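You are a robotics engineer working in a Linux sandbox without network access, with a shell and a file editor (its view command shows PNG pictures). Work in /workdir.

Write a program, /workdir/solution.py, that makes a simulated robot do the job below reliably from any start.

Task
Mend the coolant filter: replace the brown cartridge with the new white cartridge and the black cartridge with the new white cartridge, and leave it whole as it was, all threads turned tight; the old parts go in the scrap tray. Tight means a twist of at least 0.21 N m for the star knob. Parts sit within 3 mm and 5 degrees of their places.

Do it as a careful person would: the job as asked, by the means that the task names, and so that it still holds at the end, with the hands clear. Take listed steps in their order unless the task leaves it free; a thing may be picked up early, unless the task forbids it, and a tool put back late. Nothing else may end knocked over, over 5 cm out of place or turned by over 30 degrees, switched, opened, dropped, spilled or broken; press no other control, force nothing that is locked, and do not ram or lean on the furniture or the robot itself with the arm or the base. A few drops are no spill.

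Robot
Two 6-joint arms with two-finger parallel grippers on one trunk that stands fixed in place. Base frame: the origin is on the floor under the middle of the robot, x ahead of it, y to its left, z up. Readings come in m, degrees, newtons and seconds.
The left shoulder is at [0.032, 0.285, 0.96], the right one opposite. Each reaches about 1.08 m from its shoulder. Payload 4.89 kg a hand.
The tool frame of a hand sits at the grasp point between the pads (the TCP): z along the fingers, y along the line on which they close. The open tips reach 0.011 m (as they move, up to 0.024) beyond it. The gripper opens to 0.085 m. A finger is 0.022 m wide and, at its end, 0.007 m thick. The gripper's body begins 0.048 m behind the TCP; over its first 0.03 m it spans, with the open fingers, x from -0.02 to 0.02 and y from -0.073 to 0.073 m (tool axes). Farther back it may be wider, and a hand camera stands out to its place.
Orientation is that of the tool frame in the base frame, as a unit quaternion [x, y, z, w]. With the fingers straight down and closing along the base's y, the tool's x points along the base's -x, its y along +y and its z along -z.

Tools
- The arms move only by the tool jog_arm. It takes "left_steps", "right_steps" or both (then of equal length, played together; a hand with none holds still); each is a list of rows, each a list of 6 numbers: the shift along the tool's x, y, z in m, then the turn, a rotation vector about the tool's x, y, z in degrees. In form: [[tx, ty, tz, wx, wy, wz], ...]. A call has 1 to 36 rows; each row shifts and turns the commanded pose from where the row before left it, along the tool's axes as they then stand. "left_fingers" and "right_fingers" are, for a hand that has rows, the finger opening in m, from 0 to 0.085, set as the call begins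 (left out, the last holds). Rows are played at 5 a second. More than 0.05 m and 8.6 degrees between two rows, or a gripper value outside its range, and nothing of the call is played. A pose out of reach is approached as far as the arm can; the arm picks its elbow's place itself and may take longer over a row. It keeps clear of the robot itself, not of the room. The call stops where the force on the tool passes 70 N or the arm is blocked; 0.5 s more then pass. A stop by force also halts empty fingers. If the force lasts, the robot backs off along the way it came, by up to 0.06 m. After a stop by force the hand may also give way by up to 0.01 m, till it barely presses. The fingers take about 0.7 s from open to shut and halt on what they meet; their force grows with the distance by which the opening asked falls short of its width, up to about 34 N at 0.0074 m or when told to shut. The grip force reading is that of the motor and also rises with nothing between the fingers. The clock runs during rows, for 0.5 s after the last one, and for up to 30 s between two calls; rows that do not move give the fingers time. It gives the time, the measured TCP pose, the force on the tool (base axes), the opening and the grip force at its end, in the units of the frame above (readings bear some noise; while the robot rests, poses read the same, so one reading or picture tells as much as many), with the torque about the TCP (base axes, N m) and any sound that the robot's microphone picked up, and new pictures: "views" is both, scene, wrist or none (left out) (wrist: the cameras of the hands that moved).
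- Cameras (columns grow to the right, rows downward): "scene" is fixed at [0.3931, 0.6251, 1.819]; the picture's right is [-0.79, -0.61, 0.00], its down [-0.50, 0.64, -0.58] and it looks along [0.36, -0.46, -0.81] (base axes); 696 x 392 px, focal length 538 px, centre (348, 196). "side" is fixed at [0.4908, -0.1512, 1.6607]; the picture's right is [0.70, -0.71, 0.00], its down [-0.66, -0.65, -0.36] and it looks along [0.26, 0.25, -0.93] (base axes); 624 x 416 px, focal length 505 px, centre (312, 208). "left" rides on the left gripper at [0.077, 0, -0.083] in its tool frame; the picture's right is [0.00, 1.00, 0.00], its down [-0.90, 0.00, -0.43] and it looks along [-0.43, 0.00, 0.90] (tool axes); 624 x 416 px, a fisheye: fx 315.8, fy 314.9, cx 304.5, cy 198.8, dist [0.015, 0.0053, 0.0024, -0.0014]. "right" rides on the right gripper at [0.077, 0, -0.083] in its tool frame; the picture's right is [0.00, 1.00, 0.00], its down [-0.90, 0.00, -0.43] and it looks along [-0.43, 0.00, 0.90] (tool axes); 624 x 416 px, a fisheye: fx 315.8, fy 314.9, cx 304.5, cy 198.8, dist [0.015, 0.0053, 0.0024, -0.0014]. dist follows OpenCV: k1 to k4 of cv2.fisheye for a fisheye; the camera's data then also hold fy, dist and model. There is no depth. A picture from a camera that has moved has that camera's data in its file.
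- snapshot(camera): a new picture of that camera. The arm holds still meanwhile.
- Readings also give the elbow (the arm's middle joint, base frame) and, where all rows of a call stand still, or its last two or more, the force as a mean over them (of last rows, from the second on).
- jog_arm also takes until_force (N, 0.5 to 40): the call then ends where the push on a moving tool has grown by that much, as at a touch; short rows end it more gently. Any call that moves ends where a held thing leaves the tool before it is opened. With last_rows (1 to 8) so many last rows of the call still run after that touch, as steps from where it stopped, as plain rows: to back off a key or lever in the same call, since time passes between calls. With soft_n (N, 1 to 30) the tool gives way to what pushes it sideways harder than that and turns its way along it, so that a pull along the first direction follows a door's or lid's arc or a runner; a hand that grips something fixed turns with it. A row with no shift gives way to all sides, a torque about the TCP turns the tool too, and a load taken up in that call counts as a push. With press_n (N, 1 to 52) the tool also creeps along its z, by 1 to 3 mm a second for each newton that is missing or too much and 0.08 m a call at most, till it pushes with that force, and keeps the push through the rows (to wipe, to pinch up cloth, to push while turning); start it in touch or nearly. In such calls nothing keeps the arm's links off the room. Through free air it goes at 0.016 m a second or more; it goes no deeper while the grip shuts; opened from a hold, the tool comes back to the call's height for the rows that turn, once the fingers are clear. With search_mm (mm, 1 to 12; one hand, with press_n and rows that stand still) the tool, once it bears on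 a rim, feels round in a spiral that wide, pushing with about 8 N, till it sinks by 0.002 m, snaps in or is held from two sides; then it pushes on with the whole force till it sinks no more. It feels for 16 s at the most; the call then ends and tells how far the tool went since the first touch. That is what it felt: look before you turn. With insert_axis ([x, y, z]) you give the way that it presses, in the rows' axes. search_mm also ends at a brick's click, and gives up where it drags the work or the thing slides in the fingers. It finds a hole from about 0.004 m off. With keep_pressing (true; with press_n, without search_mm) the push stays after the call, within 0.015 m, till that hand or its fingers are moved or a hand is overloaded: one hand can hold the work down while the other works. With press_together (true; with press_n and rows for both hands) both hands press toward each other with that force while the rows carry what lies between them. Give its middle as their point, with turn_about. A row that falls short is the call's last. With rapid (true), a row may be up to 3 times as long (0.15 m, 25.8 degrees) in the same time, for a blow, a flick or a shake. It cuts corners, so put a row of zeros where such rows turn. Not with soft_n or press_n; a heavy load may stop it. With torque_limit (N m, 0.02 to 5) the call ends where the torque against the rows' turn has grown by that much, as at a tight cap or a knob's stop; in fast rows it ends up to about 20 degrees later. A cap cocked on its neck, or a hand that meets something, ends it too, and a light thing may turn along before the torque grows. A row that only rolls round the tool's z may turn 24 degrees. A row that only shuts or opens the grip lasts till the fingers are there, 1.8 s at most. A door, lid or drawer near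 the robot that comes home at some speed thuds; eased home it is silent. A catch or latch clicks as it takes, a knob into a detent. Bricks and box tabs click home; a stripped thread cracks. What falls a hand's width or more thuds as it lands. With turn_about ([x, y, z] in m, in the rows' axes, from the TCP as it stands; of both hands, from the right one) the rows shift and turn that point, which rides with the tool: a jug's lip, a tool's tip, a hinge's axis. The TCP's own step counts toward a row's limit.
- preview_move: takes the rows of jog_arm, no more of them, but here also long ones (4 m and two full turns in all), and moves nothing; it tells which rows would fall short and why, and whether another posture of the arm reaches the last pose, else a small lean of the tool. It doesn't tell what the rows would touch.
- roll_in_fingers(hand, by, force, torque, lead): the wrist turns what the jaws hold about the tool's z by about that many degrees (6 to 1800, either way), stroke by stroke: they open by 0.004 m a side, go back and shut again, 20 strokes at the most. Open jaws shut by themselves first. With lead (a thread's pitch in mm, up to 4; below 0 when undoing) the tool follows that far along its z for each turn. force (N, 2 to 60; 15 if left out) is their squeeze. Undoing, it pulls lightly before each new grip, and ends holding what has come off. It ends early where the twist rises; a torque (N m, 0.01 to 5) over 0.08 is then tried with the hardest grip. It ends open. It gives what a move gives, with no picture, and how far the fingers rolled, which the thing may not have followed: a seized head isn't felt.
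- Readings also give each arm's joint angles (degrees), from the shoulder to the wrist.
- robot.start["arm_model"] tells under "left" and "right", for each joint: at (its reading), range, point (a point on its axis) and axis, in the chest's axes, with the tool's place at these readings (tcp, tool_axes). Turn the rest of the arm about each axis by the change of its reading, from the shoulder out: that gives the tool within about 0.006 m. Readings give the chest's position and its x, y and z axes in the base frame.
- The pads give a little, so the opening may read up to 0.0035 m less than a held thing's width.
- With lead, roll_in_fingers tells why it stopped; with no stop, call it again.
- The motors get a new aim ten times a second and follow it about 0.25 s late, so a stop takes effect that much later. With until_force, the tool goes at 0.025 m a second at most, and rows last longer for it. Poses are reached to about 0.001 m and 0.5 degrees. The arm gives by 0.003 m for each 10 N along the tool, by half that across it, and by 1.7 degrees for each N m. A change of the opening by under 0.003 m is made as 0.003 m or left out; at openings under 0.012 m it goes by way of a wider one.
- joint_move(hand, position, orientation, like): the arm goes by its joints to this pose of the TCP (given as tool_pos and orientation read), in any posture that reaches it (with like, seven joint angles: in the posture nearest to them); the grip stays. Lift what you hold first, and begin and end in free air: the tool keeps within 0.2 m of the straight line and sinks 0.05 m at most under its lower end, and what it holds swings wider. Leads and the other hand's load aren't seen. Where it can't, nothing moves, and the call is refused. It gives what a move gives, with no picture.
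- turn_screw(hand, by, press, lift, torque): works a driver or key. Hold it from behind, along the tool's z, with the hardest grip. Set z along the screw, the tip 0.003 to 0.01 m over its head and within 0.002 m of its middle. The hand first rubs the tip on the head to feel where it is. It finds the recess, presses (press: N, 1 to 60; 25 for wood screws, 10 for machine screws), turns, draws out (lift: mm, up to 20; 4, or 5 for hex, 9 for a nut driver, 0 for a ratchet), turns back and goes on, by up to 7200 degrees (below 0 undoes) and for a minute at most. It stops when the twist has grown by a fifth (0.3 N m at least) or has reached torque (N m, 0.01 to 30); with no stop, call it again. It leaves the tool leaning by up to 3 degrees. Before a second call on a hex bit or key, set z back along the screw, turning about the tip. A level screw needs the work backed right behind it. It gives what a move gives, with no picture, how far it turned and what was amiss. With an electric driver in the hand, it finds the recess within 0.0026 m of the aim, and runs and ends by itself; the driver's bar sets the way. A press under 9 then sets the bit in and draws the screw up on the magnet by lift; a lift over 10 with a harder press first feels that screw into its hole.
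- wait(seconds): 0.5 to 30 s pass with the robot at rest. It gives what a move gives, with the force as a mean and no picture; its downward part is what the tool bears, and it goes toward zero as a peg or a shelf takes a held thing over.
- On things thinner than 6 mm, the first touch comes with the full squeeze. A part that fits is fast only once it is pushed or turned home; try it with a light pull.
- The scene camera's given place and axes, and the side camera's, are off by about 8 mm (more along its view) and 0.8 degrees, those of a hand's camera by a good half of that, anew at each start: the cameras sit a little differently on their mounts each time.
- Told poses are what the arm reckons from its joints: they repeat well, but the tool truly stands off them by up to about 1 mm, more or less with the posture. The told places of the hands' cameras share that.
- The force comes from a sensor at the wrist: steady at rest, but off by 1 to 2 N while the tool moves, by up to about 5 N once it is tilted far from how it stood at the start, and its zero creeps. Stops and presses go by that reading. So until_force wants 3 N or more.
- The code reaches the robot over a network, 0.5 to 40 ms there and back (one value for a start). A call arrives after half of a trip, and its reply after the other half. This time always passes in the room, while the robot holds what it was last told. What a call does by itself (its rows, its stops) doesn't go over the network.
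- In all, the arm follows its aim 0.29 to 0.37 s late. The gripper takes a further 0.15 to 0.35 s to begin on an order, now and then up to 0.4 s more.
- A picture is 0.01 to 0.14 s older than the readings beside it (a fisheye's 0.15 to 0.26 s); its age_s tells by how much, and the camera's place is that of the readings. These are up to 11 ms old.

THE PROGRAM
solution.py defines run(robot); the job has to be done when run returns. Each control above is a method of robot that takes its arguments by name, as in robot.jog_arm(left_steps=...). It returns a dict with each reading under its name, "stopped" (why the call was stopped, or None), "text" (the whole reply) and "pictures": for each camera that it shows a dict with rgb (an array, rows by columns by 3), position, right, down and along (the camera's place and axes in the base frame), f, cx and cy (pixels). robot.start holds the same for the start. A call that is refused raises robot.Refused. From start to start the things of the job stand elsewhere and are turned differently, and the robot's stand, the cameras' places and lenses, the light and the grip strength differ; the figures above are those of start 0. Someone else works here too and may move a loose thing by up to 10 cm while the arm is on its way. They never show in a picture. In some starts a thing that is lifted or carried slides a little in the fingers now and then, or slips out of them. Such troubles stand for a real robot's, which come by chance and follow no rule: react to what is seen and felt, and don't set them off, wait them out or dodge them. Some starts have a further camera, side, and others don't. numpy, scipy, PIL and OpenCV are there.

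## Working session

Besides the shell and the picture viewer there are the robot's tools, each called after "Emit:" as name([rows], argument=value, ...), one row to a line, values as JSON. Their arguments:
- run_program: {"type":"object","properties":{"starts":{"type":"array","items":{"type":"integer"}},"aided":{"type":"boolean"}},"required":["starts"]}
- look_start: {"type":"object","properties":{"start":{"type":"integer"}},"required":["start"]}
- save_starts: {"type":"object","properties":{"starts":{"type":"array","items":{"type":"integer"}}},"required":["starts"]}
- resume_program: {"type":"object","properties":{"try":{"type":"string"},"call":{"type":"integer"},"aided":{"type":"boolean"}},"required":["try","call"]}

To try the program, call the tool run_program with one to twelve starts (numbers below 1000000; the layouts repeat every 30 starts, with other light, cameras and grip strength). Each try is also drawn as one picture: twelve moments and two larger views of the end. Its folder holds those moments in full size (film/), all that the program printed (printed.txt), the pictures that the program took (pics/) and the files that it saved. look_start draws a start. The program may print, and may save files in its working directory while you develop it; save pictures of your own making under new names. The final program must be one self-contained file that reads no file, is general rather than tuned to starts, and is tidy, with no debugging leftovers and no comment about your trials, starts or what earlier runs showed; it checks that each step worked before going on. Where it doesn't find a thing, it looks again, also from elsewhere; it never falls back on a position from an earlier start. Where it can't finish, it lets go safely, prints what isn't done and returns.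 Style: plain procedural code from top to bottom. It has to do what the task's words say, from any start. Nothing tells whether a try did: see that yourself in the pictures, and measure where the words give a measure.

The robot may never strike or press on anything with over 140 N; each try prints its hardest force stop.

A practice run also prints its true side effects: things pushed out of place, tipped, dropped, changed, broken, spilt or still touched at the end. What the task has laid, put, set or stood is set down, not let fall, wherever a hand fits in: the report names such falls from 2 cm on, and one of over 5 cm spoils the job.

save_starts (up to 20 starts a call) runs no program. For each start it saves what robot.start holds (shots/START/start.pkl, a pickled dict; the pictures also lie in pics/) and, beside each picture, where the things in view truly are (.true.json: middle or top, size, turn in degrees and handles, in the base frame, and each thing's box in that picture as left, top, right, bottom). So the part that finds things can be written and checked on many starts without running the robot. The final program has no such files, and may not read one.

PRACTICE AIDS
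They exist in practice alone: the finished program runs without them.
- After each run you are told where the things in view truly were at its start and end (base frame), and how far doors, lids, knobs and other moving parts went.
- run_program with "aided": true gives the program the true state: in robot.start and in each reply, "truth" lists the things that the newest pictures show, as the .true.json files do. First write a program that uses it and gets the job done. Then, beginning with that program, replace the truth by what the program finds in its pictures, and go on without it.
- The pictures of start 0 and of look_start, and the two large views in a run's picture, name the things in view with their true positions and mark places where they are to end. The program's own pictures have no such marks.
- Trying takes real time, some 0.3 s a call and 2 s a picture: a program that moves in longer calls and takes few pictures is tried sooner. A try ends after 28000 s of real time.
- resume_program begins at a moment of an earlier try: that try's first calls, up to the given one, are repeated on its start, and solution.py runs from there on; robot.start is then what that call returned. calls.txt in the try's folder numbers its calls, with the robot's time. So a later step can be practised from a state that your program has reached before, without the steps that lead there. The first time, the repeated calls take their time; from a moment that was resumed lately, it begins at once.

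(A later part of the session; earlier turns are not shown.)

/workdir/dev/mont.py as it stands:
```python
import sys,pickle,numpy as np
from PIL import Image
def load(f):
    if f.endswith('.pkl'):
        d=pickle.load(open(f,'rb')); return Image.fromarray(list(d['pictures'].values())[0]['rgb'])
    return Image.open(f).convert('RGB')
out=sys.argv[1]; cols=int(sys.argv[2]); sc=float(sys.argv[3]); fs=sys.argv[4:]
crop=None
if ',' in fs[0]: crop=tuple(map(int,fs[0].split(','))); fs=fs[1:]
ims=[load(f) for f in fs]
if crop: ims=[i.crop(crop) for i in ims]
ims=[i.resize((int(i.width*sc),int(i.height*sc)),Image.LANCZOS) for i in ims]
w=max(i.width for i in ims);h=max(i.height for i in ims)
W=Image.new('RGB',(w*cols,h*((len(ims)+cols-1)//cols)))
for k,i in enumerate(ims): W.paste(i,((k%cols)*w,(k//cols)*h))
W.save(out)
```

```bash
cd /workdir; cat > dev/base.py <<'E'
import numpy as np, pickle
from scipy.spatial.transform import Rotation as Rot
S = {}
CMD = {}
def upd(r):
    S['r'] = r
    return r
def axes(q):
    return Rot.from_rotvec(np.radians([q[5], -q[4], 0])).as_matrix() @ Rot.from_euler('z', q[3], degrees=True).as_matrix() @ np.diag([-1., 1, -1])
def measured(h, near=0.0):
    r = S['r']; R = Rot.from_quat(r[h+'_orientation']).as_matrix()
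    z = R[:, 2]; s = np.hypot(z[0], z[1])
    lean = np.degrees(np.arctan2(s, -z[2]))*z[:2]/max(s, 1e-9)
    Y = Rot.from_rotvec(np.radians([lean[1], -lean[0], 0])).as_matrix().T @ R
    yaw = np.degrees(np.arctan2(-Y[0, 1], Y[1, 1]))
    return np.array([*r[h+'_tool_pos'], near+(yaw-near+180) % 360-180, *lean])
def init(robot):
    S['robot'] = robot; upd(robot.start if 'left_tool_pos' in robot.start else robot.wait(seconds=0.5))
    for h in ('left', 'right'):
        j = S['r'][h+'_joint angles']
        CMD[h] = measured(h, j[6]-j[0] if h == 'left' else j[0]-j[6])
def go(h, q, fingers=None, step=0.045, pre=0, post=0, quiet=False, tag='', **kw):
    q0 = CMD[h]; q = np.array([*q, *q0[len(q):]], float); d = q-q0
    roll = np.abs(d[4:]).max() < 1e-6 and np.linalg.norm(d[:2]) < 1e-6 and abs(d[2]) < 0.003
    n = int(np.ceil(max(np.linalg.norm(d[:3])/step, (abs(d[3])+np.linalg.norm(d[4:]))/(kw.pop('turn', 23.5) if roll else 8.3))))
    rows = [[0.]*6]*pre
    for i in range(n):
        a, b = q0+d*i/n, q0+d*(i+1)/n; A = axes(a)
        rows.append([*map(float, A.T @ (b-a)[:3]), *map(float, Rot.from_matrix(A.T @ axes(b)).as_rotvec(degrees=True))])
    rows += [[0.]*6]*post
    if not rows: rows = [[0.]*6]
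    if fingers is not None: kw[h+'_fingers'] = fingers
    for i in range(0, len(rows), 36):
        r = upd(S['robot'].jog_arm(**{h+'_steps': rows[i:i+36]}, **kw))
        if r['stopped']: break
    m = measured(h, q[3] if not r['stopped'] else (q0[3]+q[3])/2)
    CMD[h] = q
    if r['stopped']:
        if "row's line" in r['stopped'] and np.linalg.norm(d[:3]) > 0.003: CMD[h] = q0+d*((m-q0)[:3] @ d[:3])/(d[:3] @ d[:3])
        else: CMD[h] = m
    elif 'press_n' in kw: CMD[h] = q.copy(); CMD[h][2] = m[2]
    e = m-CMD[h]
    extra = [l for l in r['text'].split('\n') if not l.startswith(('left_', 'right_', 'chest', 't:', 'stopped'))]
    if not quiet or extra: print(f"{r['t']:.1f} {tag} {h[0]} at {m[:3].round(4)} {m[3]:.1f} e {(e[:3]*1000).round(1)} {e[3:].round(1)} F {r.get(h+'_mean force', r[h+'_force'])} Tz {r[h+'_ft_torque'][2]} w {r[h+'_gripper_width']} {(r['stopped'] or '')[:130]}", *extra)
    return r
def by(h, d, **kw):
    return go(h, CMD[h]+np.array([*d, *[0]*(6-len(d))]), **kw)
def grip(h, w, **kw):
    return by(h, [0], fingers=w, tag='grip', **kw)
def snap(h, name):
    r = {**S['r'], **S['robot'].snapshot(camera=h)}
    pickle.dump(r, open(name+'.pkl', 'wb'))
    return r
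def truth(r, name):
    return [t for t in r['truth'] if name in t['name'] and 'centre' in t]
def tell(r, *names):
    for n in names:
        for t in truth(r, n): print('   T', t['name'], t['centre'], t['size'], t['yaw'], t['tilt'], t['foot_top_z'])
E
cat > dev/e3.py <<'E'
def unscrew(h, k, yaw, park):
    az = -15 if h == 'left' else 16
    y0 = yaw+30+60*round((az-150-yaw-30)/60)
    if y0 < az-170: y0 += 60
    n = 300 if y0+300 < az+170 else 240
    go(h, [k[0], k[1], 0.93, y0], fingers=0.044)
    go(h, [k[0], k[1], 0.874])
    grip(h, 0.0)
    for i in range(4): by(h, [0, 0, 0, 2.5], tag='crack')
    by(h, [0, 0, 0.00125*(n-10)/360, n-10], tag='turn')
    tot = n
    while tot < 2500:
        by(h, [0, 0, 0, -n], fingers=0.042, pre=3, quiet=True)
        by(h, [0, 0, 0.00125*n/360, n], fingers=0.0, pre=4, tag='turn')
        tot += n
        if tot >= 1700:
            r = by(h, [0, 0, 0.004], post=2, tag='pull%d' % tot)
            if r[h+'_mean force'][2] > -4: break
            by(h, [0, 0, -0.004])
    by(h, [0, 0, 0.04])
    go(h, [*park, 0.92, 0])
    go(h, [*park, 0.795])
    go(h, [*park, 0.77], step=0.002, until_force=4)
    grip(h, 0.05)
    go(h, [*park, 0.88]); tell(snap(h, 'k'+h), 'knob')
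def run(robot):
    init(robot)
    c = np.array([0.799, 0.016]); yaw = 26.0
    unscrew('left', [0.767, 0.081], yaw, [0.66, 0.15])
    go('left', [0.6, 0.35, 1.0])
    h = 'right'
    unscrew(h, [0.831, -0.049], yaw, [0.62, -0.12])
    go(h, [*c, 0.93, yaw], fingers=0.075); snap(h, 'lid0')
    go(h, [*c, 0.93, yaw-90]); snap(h, 'lid1')
    go(h, [*c, 0.8425]); grip(h, 0.0); snap(h, 'lid2')
    by(h, [0, 0, 0.005], post=3); by(h, [0, 0, 0.03], post=3, step=0.01); tell(snap(h, 'lid3'), 'lid', 'cartridge')
    by(h, [0, 0, 0.02])
    go(h, [0.65, 0.0, 0.9, -90]); go(h, [0.65, 0.0, 0.775]); go(h, [0.65, 0, 0.75], step=0.002, until_force=5)
    grip(h, 0.075); go(h, [0.65, 0.0, 0.87], fingers=0.075); tell(snap(h, 'lid4'), 'lid')
    go(h, [0.65, 0.0, 0.93, 0], fingers=0.085); snap(h, 'lid5')
    go(h, [*c, 0.90, yaw]); tell(snap(h, 'open0'), 'cartridge', 'housing')
    go(h, [c[0]-0.06, c[1]-0.03, 0.88, yaw, 27, 13]); snap(h, 'open1')
    go(h, [*c, 0.90, yaw, 0, 0])
E
cat dev/base.py dev/e3.py > solution.py
```

```text
(no output)
```

Emit:
run_program(starts=[0], aided=true)

```text
start 0: the program ran to its end; ended at 215 s after 93 calls; force stops 0; side effects: none; picture: runs/006_start0/film.png
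truly, at the start (base frame, m): filter housing middle [0.799, 0.016, 0.793], turned -64.0 degrees; white cartridge middle [0.743, 0.261, 0.788], turned -122.0 degrees; white cartridge middle [0.808, 0.221, 0.788], turned -122.0 degrees; filter lid middle [0.799, 0.016, 0.835], turned -64.0 degrees; star knob middle [0.767, 0.081, 0.848], turned -64.0 degrees; star knob middle [0.831, -0.049, 0.848], turned -64.0 degrees; scrap tray top [0.758, -0.207, 0.746], turned -89.0 degrees; scrap tray middle [0.758, -0.207, 0.759], turned -89.0 degrees; cartridge stand middle [0.776, 0.241, 0.749], turned -122.0 degrees
truly, at the end (base frame, m): filter housing middle [0.799, 0.016, 0.793], turned -64.0 degrees; white cartridge middle [0.743, 0.261, 0.788], turned -122.0 degrees; white cartridge middle [0.808, 0.221, 0.788], turned -122.0 degrees; filter lid middle [0.66, 0.003, 0.753], turned -93.0 degrees; star knob middle [0.66, 0.15, 0.755], turned 60.0 degrees; star knob middle [0.62, -0.12, 0.755], turned 0.0 degrees; brown cartridge middle [0.785, 0.045, 0.799], turned -64.0 degrees; black cartridge middle [0.813, -0.013, 0.799], turned -64.0 degrees; scrap tray top [0.758, -0.207, 0.746], turned -89.0 degrees; coolant filter leaflet middle [1.017, 0.099, 0.873], turned -88.0 degrees; cartridge stand middle [0.776, 0.241, 0.749], turned -122.0 degrees; scrap tray middle [0.758, -0.207, 0.759], turned -89.0 degrees; blue hose plug middle [0.628, 0.51, 0.747], turned 170.0 degrees; yellow hose plug middle [0.656, 0.51, 0.747], turned 170.0 degrees; blue hose plug middle [0.684, 0.51, 0.747], turned 170.0 degrees; yellow hose plug middle [0.712, 0.51, 0.747], turned 170.0 degrees
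0.0, -260.0]
202.3  r at [6.505e-01 1.000e-04 8.995e-01] -90.2 e [0. 0. 0.] [0. 0. 0.] F [0.3, -0.2, -0.7] Tz 0.01 w 0.0291 stopped in row 4 (right hand): the held thing left the tool; the commanded pose is now the measured one right joints allow a turn about the tool's z of: [60.0, -290.0] heard: thud
203.6  r at [0.65   0.     0.7751] -90.2 e [0.  0.  0.1] [ 0.  -0.1  0.1] F [0.3, -0.7, 0.2] Tz 0.01 w 0.0  right joints allow a turn about the tool's z of: [60.0, -290.0]
204.8  r at [ 6.503e-01 -1.000e-04  7.732e-01] -90.2 e [ 0.3 -0.1  0. ] [ 0.  -0.1  0.1] F [-1.1, -1.2, 0.3] Tz 0.02 w 0.0 stopped in row 4 (right hand): the force on the tool changed by as much as was asked; the commanded pose now lies on the row's lin right joints allow a turn about the tool's z of: [60.0, -290.0]
206.9 grip r at [ 6.503e-01 -1.000e-04  7.734e-01] -90.2 e [ 0.3 -0.1  0.2] [ 0.  -0.1  0.1] F [-0.48, -1.2, 0.3] Tz 0.0 w 0.0747  right joints allow a turn about the tool's z of: [60.0, -290.0]
208.1  r at [ 6.497e-01 -3.000e-04  8.697e-01] -90.2 e [-0.3 -0.3 -0.3] [0. 0. 0.] F [0.4, -0.3, -0.1] Tz -0.01 w 0.0747  right joints allow a turn about the tool's z of: [60.0, -290.0]
   T filter lid [0.66, 0.003, 0.753] [0.17, 0.058, 0.026] -93.0 0 [0.74, 0.766]
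210.9  r at [ 0.6494 -0.      0.9307] -0.2 e [-0.6 -0.   0.7] [-0.2  0.1  0.2] F [-1.2, -0.5, -0.3] Tz 0.0 w 0.0849  right joints allow a turn about the tool's z of: [150.0, -200.0]
212.4  r at [0.7977 0.0165 0.9   ] 25.8 e [-1.3  0.5  0. ] [-0.2 -0.3  0.2] F [-0.6, -0.4, -0.8] Tz 0.0 w 0.0849  right joints allow a turn about the tool's z of: [180.0, -170.0]
   T white cartridge [0.743, 0.261, 0.788] [0.042, 0.042, 0.082] -122.0 0 [0.747, 0.829]
   T white cartridge [0.808, 0.221, 0.788] [0.042, 0.042, 0.082] -122.0 0 [0.747, 0.829]
   T brown cartridge [0.785, 0.045, 0.799] [0.042, 0.042, 0.082] -64.0 0 [0.758, 0.84]
   T black cartridge [0.813, -0.013, 0.799] [0.042, 0.042, 0.082] -64.0 0 [0.758, 0.84]
   T cartridge stand [0.776, 0.241, 0.749] [0.08, 0.15, 0.018] -122.0 0 [0.74, 0.758]
   T filter housing [0.799, 0.016, 0.793] [0.2, 0.11, 0.107] -64.0 0 [0.74, 0.846]
213.8  r at [ 0.7376 -0.0137  0.8815] 25.6 e [-1.4  0.3  1.5] [-0.4  0.1  0.2] F [-0.5, -0.1, -1.1] Tz -0.03 w 0.0849  right joints allow a turn about the tool's z of: [180.0, -170.0]
215.3  r at [0.7979 0.0166 0.9008] 25.8 e [-1.1  0.6  0.8] [-0.2  0.2 -0.2] F [-0.8, 0.0, -0.8] Tz 0.0 w 0.0849  right joints allow a turn about the tool's z of: [180.0, -170.0]
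```

```bash
cd /workdir; d=$(ls -d runs/* | tail -1); cut -c1-200 $d/printed.txt | head -50
```

```text
5.3  l at [0.7669 0.0814 0.9301] -184.1 e [-0.1  0.4  0.1] [-0.1 -0.  -0.1] F [0.0, -0.1, 0.0] Tz -0.01 w 0.0444  left joints allow a turn about the tool's z of: [0.0, -340.0]
6.3  l at [0.7676 0.0814 0.8745] -184.0 e [0.6 0.4 0.5] [-0.  -0.  -0.2] F [-0.2, -0.3, 0.3] Tz 0.02 w 0.0444  left joints allow a turn about the tool's z of: [0.0, -340.0]
8.2 grip l at [0.7674 0.0813 0.8747] -184.0 e [0.4 0.3 0.7] [-0.   0.1 -0.1] F [0.15, 0.18, 0.56] Tz 0.01 w 0.0276  left joints allow a turn about the tool's z of: [0.0, -340.0]
9.0 crack l at [0.7674 0.0813 0.8748] -181.6 e [0.4 0.3 0.8] [-0.1  0.1 -0.1] F [-0.1, -0.1, 0.2] Tz -0.06 w 0.0276  left joints allow a turn about the tool's z of: [10.0, -340.0]
9.8 crack l at [0.7674 0.0813 0.8748] -178.9 e [0.4 0.3 0.8] [ 0.1  0.1 -0.1] F [-0.2, -0.2, -0.2] Tz -0.04 w 0.0276  left joints allow a turn about the tool's z of: [10.0, -330.0]
10.7 crack l at [0.7674 0.0813 0.8748] -176.6 e [0.4 0.3 0.8] [-0.1  0.1 -0.1] F [0.2, -0.6, 0.0] Tz -0.03 w 0.0276  left joints allow a turn about the tool's z of: [10.0, -330.0]
11.5 crack l at [0.7674 0.0813 0.8748] -174.2 e [0.4 0.3 0.8] [-0.2  0.1 -0.1] F [0.1, -0.2, 0.1] Tz -0.02 w 0.0276  left joints allow a turn about the tool's z of: [10.0, -330.0]
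14.7 turn l at [0.7676 0.0811 0.8757] 116.1 e [0.6 0.1 0.7] [ 0.1 -0.1 -0.1] F [0.3, -0.4, 0.0] Tz -0.03 w 0.0276  left joints allow a turn about the tool's z of: [300.0, -40.0]
18.9  l at [0.7675 0.0812 0.8758] -184.0 e [0.5 0.2 0.8] [-0.   0.   0.3] F [-0.2, -0.1, 0.1] Tz 0.01 w 0.0423  left joints allow a turn about the tool's z of: [0.0, -340.0]
23.6 turn l at [0.7672 0.0812 0.8769] 115.9 e [0.2 0.2 0.9] [-0.1  0.2  0. ] F [-0.2, -0.2, 0.1] Tz -0.02 w 0.0276  left joints allow a turn about the tool's z of: [300.0, -40.0]
27.8  l at [0.767  0.0813 0.877 ] -184.1 e [0.  0.3 1. ] [-0.1 -0.1  0.2] F [-0.1, -0.3, 0.1] Tz 0.02 w 0.0423  left joints allow a turn about the tool's z of: [0.0, -340.0]
32.4 turn l at [0.7671 0.0814 0.8781] 116.0 e [0.1 0.4 1. ] [-0.  -0.   0.2] F [0.0, -0.6, -0.1] Tz -0.03 w 0.0276  left joints allow a turn about the tool's z of: [300.0, -40.0]
36.9  l at [0.767  0.0814 0.8781] -184.2 e [0.  0.4 1. ] [-0.2 -0.1  0. ] F [0.6, -0.1, 0.0] Tz 0.02 w 0.0423  left joints allow a turn about the tool's z of: [0.0, -340.0]
41.5 turn l at [0.7672 0.0814 0.8792] 116.0 e [0.2 0.4 1.1] [-0.  -0.1 -0.1] F [-0.1, -0.2, 0.2] Tz -0.01 w 0.0276  left joints allow a turn about the tool's z of: [300.0, -40.0]
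45.7  l at [0.7673 0.0815 0.8795] -184.4 e [0.3 0.5 1.4] [-0.4 -0.2  0.1] F [0.4, 0.0, 0.1] Tz 0.0 w 0.0423  left joints allow a turn about the tool's z of: [0.0, -340.0]
50.1 turn l at [0.7675 0.0812 0.8806] 116.2 e [0.5 0.2 1.4] [0.2 0.  0.3] F [0.0, -0.4, -0.2] Tz -0.02 w 0.0276  left joints allow a turn about the tool's z of: [300.0, -40.0]
54.4  l at [0.7675 0.0812 0.8808] -184.2 e [0.5 0.2 1.6] [-0.2 -0.1  0.1] F [0.3, -0.5, 0.3] Tz -0.01 w 0.0423  left joints allow a turn about the tool's z of: [0.0, -340.0]
58.8 turn l at [0.7674 0.0809 0.8819] 116.2 e [ 0.4 -0.1  1.7] [ 0.2 -0.   0.2] F [0.0, -0.3, 0.2] Tz -0.04 w 0.0276  left joints allow a turn about the tool's z of: [300.0, -40.0]
60.0 pull1800 l at [0.7674 0.0809 0.8819] 116.2 e [ 0.4 -0.1 -2.3] [ 0.2 -0.   0.2] F [0.71, -0.73, -9.26] Tz 0.01 w 0.0276  left joints allow a turn about the tool's z of: [300.0, -40.0]
60.8  l at [0.7674 0.0809 0.8819] 116.2 e [ 0.4 -0.1  1.7] [ 0.2 -0.   0.2] F [-1.5, 0.2, -2.1] Tz 0.02 w 0.0276  left joints allow a turn about the tool's z of: [300.0, -40.0]
65.1  l at [0.7674 0.081  0.8819] -184.2 e [0.4 0.  1.7] [-0.2 -0.1  0. ] F [0.0, 0.0, -0.2] Tz 0.01 w 0.0423  left joints allow a turn about the tool's z of: [0.0, -340.0]
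70.4 turn l at [0.7675 0.0813 0.8829] 115.9 e [0.5 0.3 1.6] [-0.1 -0.1  0.1] F [-0.5, -0.3, -0.6] Tz 0.04 w 0.0276  left joints allow a turn about the tool's z of: [300.0, -40.0]
71.6 pull2100 l at [0.7675 0.0813 0.8829] 115.9 e [ 0.5  0.3 -2.4] [-0.1 -0.1  0.1] F [0.37, -0.5, -10.65] Tz 0.05 w 0.0276  left joints allow a turn about the tool's z of: [300.0, -40.0]
72.4  l at [0.7675 0.0813 0.8829] 115.9 e [0.5 0.3 1.6] [-0.1 -0.1  0.1] F [-1.3, 0.4, -5.4] Tz 0.05 w 0.0276  left joints allow a turn about the tool's z of: [300.0, -40.0]
78.4  l at [0.7679 0.0812 0.884 ] -183.7 e [0.9 0.2 2.7] [ 0.3 -0.2  0.1] F [0.1, 0.2, 0.3] Tz 0.02 w 0.0423  left joints allow a turn about the tool's z of: [0.0, -340.0]
82.8 turn l at [0.7671 0.0812 0.8851] 115.9 e [0.1 0.2 2.8] [-0.1 -0.1  0.1] F [0.0, -0.1, -0.3] Tz 0.01 w 0.0276  left joints allow a turn about the tool's z of: [300.0, -40.0]
84.0 pull2400 l at [0.7673 0.0813 0.8888] 115.9 e [0.3 0.3 2.5] [-0.1 -0.1  0.1] F [0.14, -0.25, -0.51] Tz 0.02 w 0.0276  left joints allow a turn about the tool's z of: [300.0, -40.0]
84.8  l at [0.7673 0.0813 0.9285] 115.9 e [0.3 0.3 2.2] [-0.1 -0.2  0.1] F [0.2, -0.1, -0.4] Tz 0.01 w 0.0276  left joints allow a turn about the tool's z of: [300.0, -40.0]
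88.3  l at [0.6601 0.1494 0.9234] 0.1 e [ 0.1 -0.6  3.4] [0.1 0.1 0.1] F [0.1, -0.1, -0.1] Tz 0.01 w 0.0276  left joints allow a turn about the tool's z of: [180.0, -160.0]
89.5  l at [0.6598 0.1499 0.7982] 0.1 e [-0.2 -0.1  3.2] [0.1 0.1 0.1] F [0.1, 0.2, 0.2] Tz 0.04 w 0.0276  left joints allow a turn about the tool's z of: [180.0, -160.0]
92.0  l at [0.6602 0.1499 0.7844] 0.2 e [ 0.2 -0.1  0. ] [ 0.2 -0.   0.1] F [0.1, 0.0, 0.8] Tz 0.03 w 0.0276 stopped in row 10 (left hand): the force on the tool changed by as much as was asked; the c
93.4 grip l at [0.6602 0.1499 0.7843] 0.2 e [ 0.2 -0.1 -0.1] [ 0.2 -0.   0.1] F [0.06, -0.01, 0.34] Tz 0.03 w 0.0504  left joints allow a turn about the tool's z of: [180.0, -160.0]
94.7  l at [0.66   0.1499 0.88  ] 0.2 e [ 0.  -0.1  0. ] [0.2 0.1 0.1] F [0.0, -0.5, -0.2] Tz 0.01 w 0.0504  left joints allow a turn about the tool's z of: [180.0, -160.0]
   T star knob [0.66, 0.15, 0.755] [0.032, 0.028, 0.031] 60.0 0 [0.74, 0.771]
   T star knob [0.831, -0.049, 0.848] [0.032, 0.028, 0.031] -64.0 0 [0.832, 0.863]
96.5  l at [0.5998 0.3497 0.9998] 0.2 e [-0.2 -0.3 -0.2] [ 0.2  0.2 -0.1] F [0.1, -0.7, 0.0] Tz 0.02 w 0.0504  left joints allow a turn about the tool's z of: [160.0, -180.0]
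100.3  r at [ 0.8311 -0.0485  0.9292] -123.9 e [ 0.1  0.5 -0.8] [ 0.1 -0.3  0.1] F [-1.3, -0.5, -0.5] Tz -0.01 w 0.0441  right joints allow a turn about the tool's z of: [30.0, -310.0]
101.3  r at [ 0.8308 -0.0493  0.873 ] -124.2 e [-0.2 -0.3 -1. ] [-0.2 -0.  -0.2] F [-0.9, 0.2, -0.3] Tz 0.02 w 0.0441  right joints allow a turn about the tool's z of: [30.0, -310.0]
103.3 grip r at [ 0.8305 -0.049   0.8733] -124.3 e [-0.5  0.  -0.7] [-0.3 -0.  -0.2] F [-3.87, -0.92, 0.6] Tz 0.02 w 0.0276  right joints allow a turn about the tool's z of: [30.0, -310.0]
104.2 crack r at [ 0.8305 -0.049   0.8733] -121.8 e [-0.5  0.  -0.7] [-0.3 -0.1 -0.1] F [-4.1, -2.1, -0.3] Tz -0.05 w 0.0276  right joints allow a turn about the tool's z of: [30.0, -310.0]
105.0 crack r at [ 0.8305 -0.049   0.8733] -119.2 e [-0.5  0.  -0.7] [-0.2 -0.1 -0.1] F [-4.4, -2.3, -0.1] Tz -0.03 w 0.0276  right joints allow a turn about the tool's z of: [40.0, -310.0]
105.8 crack r at [ 0.8306 -0.049   0.8733] -116.5 e [-0.4  0.  -0.7] [ 0.  -0.1 -0.1] F [-4.8, -2.6, 0.2] Tz -0.01 w 0.0276  right joints allow a turn about the tool's z of: [40.0, -300.0]
106.7 crack r at [ 0.8306 -0.049   0.8733] -114.1 e [-0.4  0.  -0.7] [-0.1 -0.1 -0.1] F [-4.3, -2.7, -0.3] Tz -0.02 w 0.0276  right joints allow a turn about the tool's z of: [40.0, -300.0]
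109.9 turn r at [ 0.8302 -0.0485  0.8741] 176.2 e [-0.8  0.5 -0.9] [ 0.2 -0.2  0. ] F [-2.8, 0.6, 0.1] Tz -0.02 w 0.0276  right joints allow a turn about the tool's z of: [330.0, -10.0]
114.1  r at [ 0.8309 -0.0489  0.8748] -124.2 e [-0.1  0.1 -0.2] [-0.2 -0.1 -0.1] F [-1.0, -1.2, -0.5] Tz 0.01 w 0.0423  right joints allow a turn about the tool's z of: [30.0, -310.0]
118.7 turn r at [ 0.8305 -0.0487  0.8759] 175.6 e [-0.5  0.3 -0.1] [-0.4 -0.2  0.1] F [-3.1, 1.4, 0.3] Tz -0.02 w 0.0276  right joints allow a turn about the tool's z of: [330.0, -10.0]
123.0  r at [ 0.8309 -0.0492  0.8756] -124.5 e [-0.1 -0.2 -0.4] [-0.5 -0.1 -0.1] F [-1.2, -0.7, -1.3] Tz 0.0 w 0.0423  right joints allow a turn about the tool's z of: [30.0, -310.0]
127.4 turn r at [ 0.8304 -0.0487  0.8765] 176.0 e [-0.6  0.3 -0.6] [-0.  -0.3  0.1] F [-2.4, 1.4, -0.8] Tz -0.02 w 0.0276  right joints allow a turn about the tool's z of: [330.0, -10.0]
131.6  r at [ 0.8308 -0.0491  0.8769] -124.3 e [-0.2 -0.1 -0.2] [-0.3 -0.3  0.1] F [-0.5, 0.0, -0.7] Tz 0.02 w 0.0423  right joints allow a turn about the tool's z of: [30.0, -310.0]
136.2 turn r at [ 0.8303 -0.0487  0.8783] 176.2 e [-0.7  0.3  0.2] [ 0.2 -0.1  0.2] F [-2.7, 1.5, -0.5] Tz -0.02 w 0.0276  right joints allow a turn about the tool's z of: [330.0, -10.0]
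```

```bash
cd /workdir; d=runs/006_start0; sed 's/right joints allow.*\]//' $d/printed.txt | cut -c1-170 | sed -n '51,74p'; python3 dev/mont.py v/a.png 2 1.1 $d/{lid0,lid2,lid3,lid5,open0,open1}.pkl
```

```text
140.5  r at [ 0.8314 -0.0492  0.8784] -124.2 e [ 0.4 -0.2  0.3] [-0.2 -0.3  0.1] F [-0.5, -0.5, -1.5] Tz -0.01 w 0.0423  
145.1 turn r at [ 0.8308 -0.0489  0.8796] 175.9 e [-0.2  0.1  0.4] [-0.1 -0.1  0.3] F [-2.9, 1.3, -0.5] Tz -0.04 w 0.0276  
149.3  r at [ 0.8311 -0.0491  0.88  ] -124.2 e [ 0.1 -0.1  0.8] [-0.2  0.   0. ] F [-0.6, -0.2, -0.6] Tz 0.02 w 0.0423  
153.8 turn r at [ 0.8307 -0.0488  0.881 ] 176.0 e [-0.3  0.2  0.8] [-0.  0. -0.] F [-3.0, 2.0, -0.5] Tz -0.04 w 0.0276  
155.0 pull1800 r at [ 0.8308 -0.0488  0.881 ] 176.0 e [-0.2  0.2 -3.2] [-0.  -0.1  0. ] F [-1.85, 2.65, -7.42] Tz -0.04 w 0.0276  
155.8  r at [ 0.8307 -0.0488  0.881 ] 176.0 e [-0.3  0.2  0.8] [-0.  0. -0.] F [-3.1, 2.1, -0.7] Tz -0.04 w 0.0276  
160.0  r at [ 0.831  -0.0493  0.8806] -124.1 e [ 0.  -0.3  0.4] [-0.1 -0.2 -0.1] F [-0.4, 0.0, 0.0] Tz 0.01 w 0.0423  
164.4 turn r at [ 0.8305 -0.0487  0.882 ] 176.0 e [-0.5  0.3  0.7] [-0.  -0.3  0.1] F [-2.3, 2.4, 0.1] Tz -0.02 w 0.0276  
165.7 pull2100 r at [ 0.8305 -0.0487  0.882 ] 176.0 e [-0.5  0.3 -3.3] [-0.  -0.3  0.1] F [-0.83, 3.01, -7.02] Tz -0.01 w 0.0276  
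166.5  r at [ 0.8305 -0.0487  0.882 ] 176.0 e [-0.5  0.3  0.7] [-0.  -0.3  0.1] F [-1.9, 2.5, -0.6] Tz 0.01 w 0.0276  
170.7  r at [ 0.8308 -0.0492  0.8823] -124.1 e [-0.2 -0.2  1. ] [-0.1 -0.3 -0. ] F [0.3, -0.6, -0.3] Tz -0.01 w 0.0423  
175.3 turn r at [ 0.8307 -0.0486  0.8841] 176.1 e [-0.3  0.4  1.8] [0.1 0.  0.2] F [-1.2, -0.7, -1.2] Tz 0.0 w 0.0276  
176.6 pull2400 r at [ 0.8307 -0.0488  0.8871] 176.0 e [-0.3  0.2  0.8] [-0.   0.   0.3] F [-0.75, -0.46, -1.06] Tz 0.0 w 0.0276  
177.4  r at [ 0.8312 -0.0492  0.9276] 176.0 e [ 0.2 -0.2  1.3] [-0.  -0.1  0.1] F [-1.3, -0.8, -1.7] Tz -0.02 w 0.0276  
182.4  r at [ 0.6203 -0.1196  0.9214] -0.1 e [0.3 0.4 1.4] [-0.1  0.1 -0.1] F [-0.8, -0.5, -0.8] Tz 0.01 w 0.0276  
183.7  r at [ 0.6204 -0.1193  0.7958] 0.0 e [0.4 0.7 0.8] [ 0.   0.1 -0.1] F [-0.5, -0.1, -0.6] Tz 0.02 w 0.0276  
185.8  r at [ 0.6201 -0.1198  0.7858] 0.0 e [0.1 0.2 0. ] [ 0.   0.  -0.1] F [-0.7, -1.0, 0.2] Tz 0.0 w 0.0276 stopped in row 8 (right hand): the force on the tool change
187.1 grip r at [ 0.6201 -0.1198  0.7858] 0.0 e [0.1 0.2 0. ] [ 0.   0.  -0.1] F [-0.55, -0.93, -0.34] Tz 0.0 w 0.0504  
188.3  r at [ 0.62   -0.1198  0.8794] 0.0 e [ 0.   0.2 -0.6] [0.  0.1 0. ] F [-0.5, -0.1, -0.3] Tz 0.02 w 0.0504  
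   T star knob [0.66, 0.15, 0.755] [0.032, 0.028, 0.031] 60.0 0 [0.74, 0.771]
   T star knob [0.62, -0.12, 0.755] [0.032, 0.028, 0.031] 0.0 0 [0.74, 0.771]
191.0  r at [0.7997 0.0162 0.9295] 25.9 e [ 0.7  0.2 -0.5] [-0.1 -0.  -0.4] F [-1.4, -0.9, -0.3] Tz 0.01 w 0.0756  
192.5  r at [0.7995 0.0155 0.9299] -64.0 e [ 0.5 -0.5 -0.1] [-0.  -0.1  0.1] F [-0.6, -0.1, -0.7] Tz -0.01 w 0.0756  
194.5  r at [0.7991 0.0156 0.8425] -64.0 e [ 0.1 -0.4  0. ] [-0.  -0.1  0.1] F [-0.4, -1.1, -0.8] Tz 0.01 w 0.0756  
```

View /workdir/v/a.png

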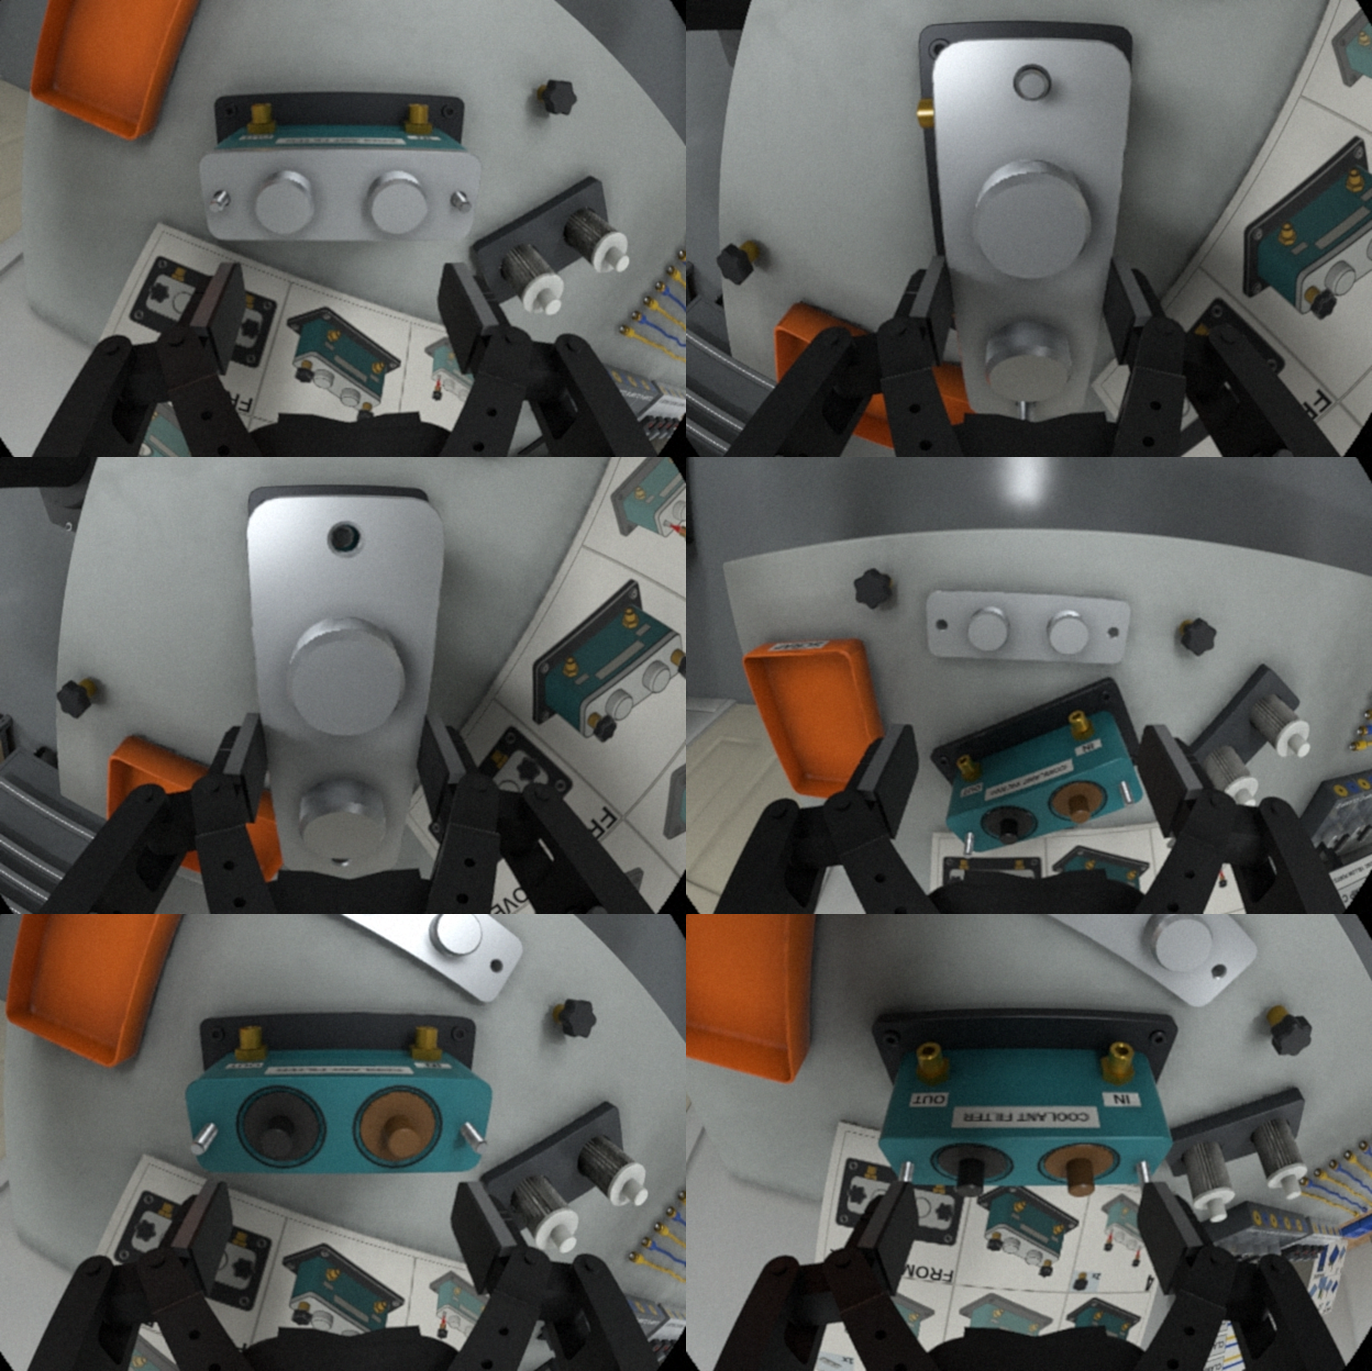

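```bash
cd /workdir; d=runs/006_start0; sed 's/right joints allow.*\]//' $d/printed.txt | cut -c1-170 | sed -n '75,88p'; python3 - <<'E'
import pickle
for n in ['lid2','lid3']:
    d=pickle.load(open(f'runs/006_start0/{n}.pkl','rb')); print({k:v for k,v in d.items() if k.startswith('right_')})
E
```

```text
196.3 grip r at [0.7992 0.0162 0.8419] -64.0 e [ 0.2  0.2 -0.6] [-0.  -0.1  0.1] F [-0.99, -1.36, -0.14] Tz 0.0 w 0.0579  
197.8  r at [0.7993 0.016  0.8457] -64.0 e [ 0.3  0.  -1.8] [-0.  -0.1  0.1] F [-0.76, -0.65, -3.57] Tz 0.0 w 0.0579  
199.8  r at [0.7995 0.0163 0.877 ] -64.0 e [ 0.5  0.3 -0.5] [-0.  -0.1  0.1] F [-0.28, -0.57, -3.43] Tz -0.01 w 0.0579  
   T filter lid [0.8, 0.016, 0.871] [0.17, 0.058, 0.026] -64.0 0 [0.858, 0.884]
   T white cartridge [0.743, 0.261, 0.788] [0.042, 0.042, 0.082] -122.0 0 [0.747, 0.829]
   T white cartridge [0.808, 0.221, 0.788] [0.042, 0.042, 0.082] -122.0 0 [0.747, 0.829]
   T cartridge stand [0.776, 0.241, 0.749] [0.08, 0.15, 0.018] -122.0 0 [0.74, 0.758]
200.6  r at [0.7993 0.0159 0.8965] -64.0 e [ 0.3 -0.1 -1. ] [-0.  -0.1  0.1] F [-1.3, -0.7, -3.5] Tz -0.03 w 0.0579  
202.3  r at [6.505e-01 1.000e-04 8.995e-01] -90.2 e [0. 0. 0.] [0. 0. 0.] F [0.3, -0.2, -0.7] Tz 0.01 w 0.0291 stopped in row 4 (right hand): the held thing left the tool
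203.6  r at [0.65   0.     0.7751] -90.2 e [0.  0.  0.1] [ 0.  -0.1  0.1] F [0.3, -0.7, 0.2] Tz 0.01 w 0.0  
204.8  r at [ 6.503e-01 -1.000e-04  7.732e-01] -90.2 e [ 0.3 -0.1  0. ] [ 0.  -0.1  0.1] F [-1.1, -1.2, 0.3] Tz 0.02 w 0.0 stopped in row 4 (right hand): the force on the
206.9 grip r at [ 6.503e-01 -1.000e-04  7.734e-01] -90.2 e [ 0.3 -0.1  0.2] [ 0.  -0.1  0.1] F [-0.48, -1.2, 0.3] Tz 0.0 w 0.0747  
208.1  r at [ 6.497e-01 -3.000e-04  8.697e-01] -90.2 e [-0.3 -0.3 -0.3] [0. 0. 0.] F [0.4, -0.3, -0.1] Tz -0.01 w 0.0747  
   T filter lid [0.66, 0.003, 0.753] [0.17, 0.058, 0.026] -93.0 0 [0.74, 0.766]
{'right_tool_pos': [0.7992, 0.0162, 0.8419], 'right_orientation': [0.53, 0.848, 0.0, -0.001], 'right_force': [-1.8, -1.7, 0.1], 'right_mean force': [-0.99, -1.36, -0.14], 'right_ft_torque': [0.22, -0.2, 0.0], 'right_gripper_width': 0.0579, 'right_gripper_force': 33.8, 'right_joint angles': [21.5, 59.6, 0.0, 43.9, 103.4, 89.9, 85.5], 'right_elbow': [0.3981, -0.2791, 1.1749]}
{'right_tool_pos': [0.7995, 0.0163, 0.877], 'right_orientation': [0.53, 0.848, 0.0, -0.001], 'right_force': [0.2, -0.6, -3.4], 'right_mean force': [-0.28, -0.57, -3.43], 'right_ft_torque': [0.1, 0.01, -0.01], 'right_gripper_width': 0.0579, 'right_gripper_force': 33.2, 'right_joint angles': [21.5, 58.2, 0.0, 41.2, 99.4, 89.9, 85.5], 'right_elbow': [0.394, -0.281, 1.1839]}
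```

```bash
cd /workdir; grep -n "200.6\|202.3" runs/006_start0/calls.txt; sed -i "s/if not l.startswith(('left_', 'right_', 'chest', 't:', 'stopped'))/if not l.startswith(('left_', 'right_', 'chest', 't:', 'stopped')) and 'joints allow' not in l/" dev/base.py
cat > dev/e4.py <<'E'
def run(robot):
    init(robot)
    c = np.array([0.799, 0.016]); yaw = 26.0
    u = np.array([-np.sin(np.radians(yaw)), np.cos(np.radians(yaw))])
    h = 'right'
    go(h, [0.65, 0.0, 0.897, -90], step=0.012); go(h, [0.65, 0.0, 0.77], step=0.02); go(h, [0.65, 0, 0.75], step=0.002, until_force=5)
    grip(h, 0.075); go(h, [0.65, 0.0, 0.93], fingers=0.075); tell(snap(h, 'lid4'), 'lid')
    for i, (s, t) in enumerate(((-1, [0.80, -0.21]), (1, [0.73, -0.21]))):
        b = c+s*0.032*u
        go(h, [*b, 0.90, yaw-90*i], fingers=0.04); snap(h, f'old{i}a')
        go(h, [*b, 0.8487]); grip(h, 0.0); snap(h, f'old{i}b')
        for k in range(3): by(h, [0, 0, 0.004], post=2)
        go(h, [*b, 0.945], step=0.02); snap(h, f'old{i}c')
        go(h, [*t, 0.945, 0], step=0.03); snap(h, f'old{i}d')
        go(h, [*t, 0.845], step=0.03); go(h, [*t, 0.825], step=0.002, until_force=4); grip(h, 0.04)
        go(h, [*t, 0.93]); tell(snap(h, f'old{i}e'), 'brown', 'black')
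    go(h, [*c, 0.90, yaw], fingers=0.085); snap(h, 'empty')
    go(h, [0.62, -0.33, 1.0, 0])
    h = 'left'
    for i, (s, t) in enumerate(((-1, [0.808, 0.221]), (1, [0.743, 0.261]))):
        b = c+s*0.032*u
        go(h, [*t, 0.90, 0], fingers=0.04); snap(h, f'new{i}a')
        go(h, [*t, 0.8377]); grip(h, 0.0); snap(h, f'new{i}b')
        by(h, [0, 0, 0.005], post=2)
        go(h, [*t, 0.945], step=0.02); snap(h, f'new{i}c')
        go(h, [*b, 0.945, 0], step=0.03); snap(h, f'new{i}d')
        go(h, [*(b+i*np.array([0.002, 0])), 0.918], step=0.03)
        for z in (0.905, 0.88, 0.86, 0.853, 0.848, 0.843):
            r = go(h, [*CMD[h][:2], z], step=0.003, until_force=12, tag='ins')
            if r['stopped']: break
        tell(snap(h, f'new{i}e'), 'white')
        grip(h, 0.04)
        go(h, [*b, 0.90]); tell(snap(h, f'new{i}f'), 'white')
    go(h, [0.6, 0.35, 1.0])
E
cat dev/base.py dev/e4.py > solution.py
```

```text
80:80 200.6 s jog_arm
81:81 202.3 s jog_arm
```

Emit:
resume_program(try="006_start0", call=80, aided=true)

```text
start 0: the program ran to its end; ended at 300 s after 84 calls; force stops 0; side effects: none; picture: runs/007_start0/film.png
truly, at the start (base frame, m): filter housing middle [0.799, 0.016, 0.793], turned -64.0 degrees; white cartridge middle [0.743, 0.261, 0.788], turned -122.0 degrees; white cartridge middle [0.808, 0.221, 0.788], turned -122.0 degrees; filter lid middle [0.799, 0.016, 0.835], turned -64.0 degrees; star knob middle [0.767, 0.081, 0.848], turned -64.0 degrees; star knob middle [0.831, -0.049, 0.848], turned -64.0 degrees; scrap tray top [0.758, -0.207, 0.746], turned -89.0 degrees; scrap tray middle [0.758, -0.207, 0.759], turned -89.0 degrees; cartridge stand middle [0.776, 0.241, 0.749], turned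 -122.0 degrees
truly, at the end (base frame, m): filter housing middle [0.799, 0.016, 0.793], turned -64.0 degrees; white cartridge middle [0.785, 0.044, 0.799], turned -124.0 degrees; white cartridge middle [0.808, 0.221, 0.788], turned -125.0 degrees; filter lid middle [0.685, 0.005, 0.753], turned -70.0 degrees; star knob middle [0.66, 0.15, 0.755], turned 60.0 degrees; star knob middle [0.62, -0.12, 0.755], turned 0.0 degrees; brown cartridge middle [0.731, -0.211, 0.787], turned 0.0 degrees; black cartridge middle [0.813, -0.013, 0.799], turned -63.0 degrees; scrap tray top [0.758, -0.207, 0.746], turned -89.0 degrees; blue hose plug middle [0.684, 0.51, 0.747], turned 170.0 degrees; scrap tray middle [0.758, -0.207, 0.759], turned -89.0 degrees; yellow hose plug middle [0.712, 0.51, 0.747], turned 170.0 degrees; cartridge stand middle [0.776, 0.241, 0.749], turned -122.0 degrees; blue hose plug middle [0.74, 0.51, 0.747], turned 170.0 degrees; yellow hose plug middle [0.768, 0.51, 0.747], turned 170.0 degrees; blue hose plug middle [0.796, 0.51, 0.747], turned 170.0 degrees
, -0.39, 0.79] Tz 0.02 w 0.0399 
274.1  l at [ 0.8135 -0.0131  0.8994] 0.2 e [ 0.5 -0.3 -0.6] [0.2 0.  0. ] F [0.2, -0.1, -0.3] Tz 0.01 w 0.0399 
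   T white cartridge [0.743, 0.261, 0.788] [0.042, 0.042, 0.082] -122.0 0 [0.747, 0.829]
   T white cartridge [0.808, 0.221, 0.788] [0.042, 0.042, 0.082] -125.0 0 [0.747, 0.829]
276.2  l at [0.7427 0.2608 0.899 ] 0.2 e [-0.3 -0.2 -1. ] [ 0.2  0.  -0.2] F [0.1, -0.3, 0.5] Tz 0.01 w 0.0399 
277.2  l at [0.7433 0.2604 0.8364] 0.2 e [ 0.3 -0.6 -1.3] [ 0.2 -0.1 -0. ] F [-0.3, -0.2, 0.1] Tz 0.02 w 0.0399 
278.6 grip l at [0.7433 0.2604 0.8366] 0.2 e [ 0.3 -0.6 -1.1] [ 0.2 -0.1 -0. ] F [0.02, -0.06, 0.2] Tz 0.01 w 0.0156 
279.9  l at [0.7432 0.2605 0.8415] 0.2 e [ 0.2 -0.5 -1.2] [ 0.2 -0.1 -0. ] F [-0.06, -0.27, -0.47] Tz 0.01 w 0.0156 
281.7  l at [0.7429 0.2604 0.9436] 0.2 e [-0.1 -0.6 -1.4] [ 0.2 -0.1 -0. ] F [0.5, 0.0, -1.0] Tz 0.0 w 0.0156 
284.1  l at [0.7842 0.044  0.9432] 0.1 e [-0.8 -0.8 -1.8] [ 0.1 -0.1 -0. ] F [0.0, -0.1, -0.4] Tz 0.0 w 0.0156 
285.0  l at [0.7864 0.0443 0.917 ] 0.2 e [-0.6 -0.5 -1. ] [ 0.2 -0.1 -0. ] F [0.2, -0.3, -0.1] Tz 0.0 w 0.0156 
286.6 ins l at [0.786  0.0443 0.9031] 0.2 e [-1.  -0.5 -1.9] [ 0.2 -0.2 -0. ] F [-0.8, 0.4, 0.2] Tz 0.01 w 0.0156 
289.0 ins l at [0.7861 0.0449 0.8788] 0.2 e [-0.9  0.1 -1.2] [ 0.2 -0.5  0.1] F [-2.7, 2.3, 1.1] Tz 0.02 w 0.0156 
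291.1 ins l at [0.7858 0.0446 0.8584] 0.2 e [-1.2 -0.2 -1.6] [ 0.2 -0.3  0.1] F [-3.6, 1.9, 0.6] Tz 0.02 w 0.0156 
292.3 ins l at [0.7859 0.0449 0.8528] 0.1 e [-1.1  0.1 -0.2] [ 0.1 -0.5 -0. ] F [-5.4, 1.5, 4.6] Tz -0.01 w 0.0156 
293.3 ins l at [0.7857 0.0448 0.8526] 0.2 e [-1.3  0.   4.6] [ 0.2 -0.1 -0. ] F [-5.8, 3.0, 12.3] Tz 0.01 w 0.0156 
294.3 ins l at [0.7856 0.0448 0.8523] 0.2 e [-1.4  0.   9.3] [0.2 0.  0. ] F [-8.7, 4.3, 21.2] Tz 0.01 w 0.0156 
   T white cartridge [0.785, 0.044, 0.799] [0.042, 0.042, 0.082] -123.0 1 [0.758, 0.841]
   T white cartridge [0.808, 0.221, 0.788] [0.042, 0.042, 0.082] -125.0 0 [0.747, 0.829]
296.2 grip l at [0.7862 0.0442 0.8515] 0.2 e [-0.8 -0.6  8.5] [0.2 0.  0. ] F [-0.6, 0.09, 1.28] Tz 0.01 w 0.0405 
297.2  l at [0.7845 0.0444 0.8981] 0.2 e [-0.5 -0.4 -1.9] [0.2 0.  0. ] F [0.5, -0.5, -0.9] Tz -0.01 w 0.0405 
   T white cartridge [0.785, 0.044, 0.799] [0.042, 0.042, 0.082] -124.0 0 [0.758, 0.84]
   T white cartridge [0.808, 0.221, 0.788] [0.042, 0.042, 0.082] -125.0 0 [0.747, 0.829]
299.7  l at [0.5994 0.3501 0.9982] 0.2 e [-0.6  0.1 -1.8] [ 0.2  0.1 -0.2] F [0.2, 0.1, 0.2] Tz 0.0 w 0.0405
```

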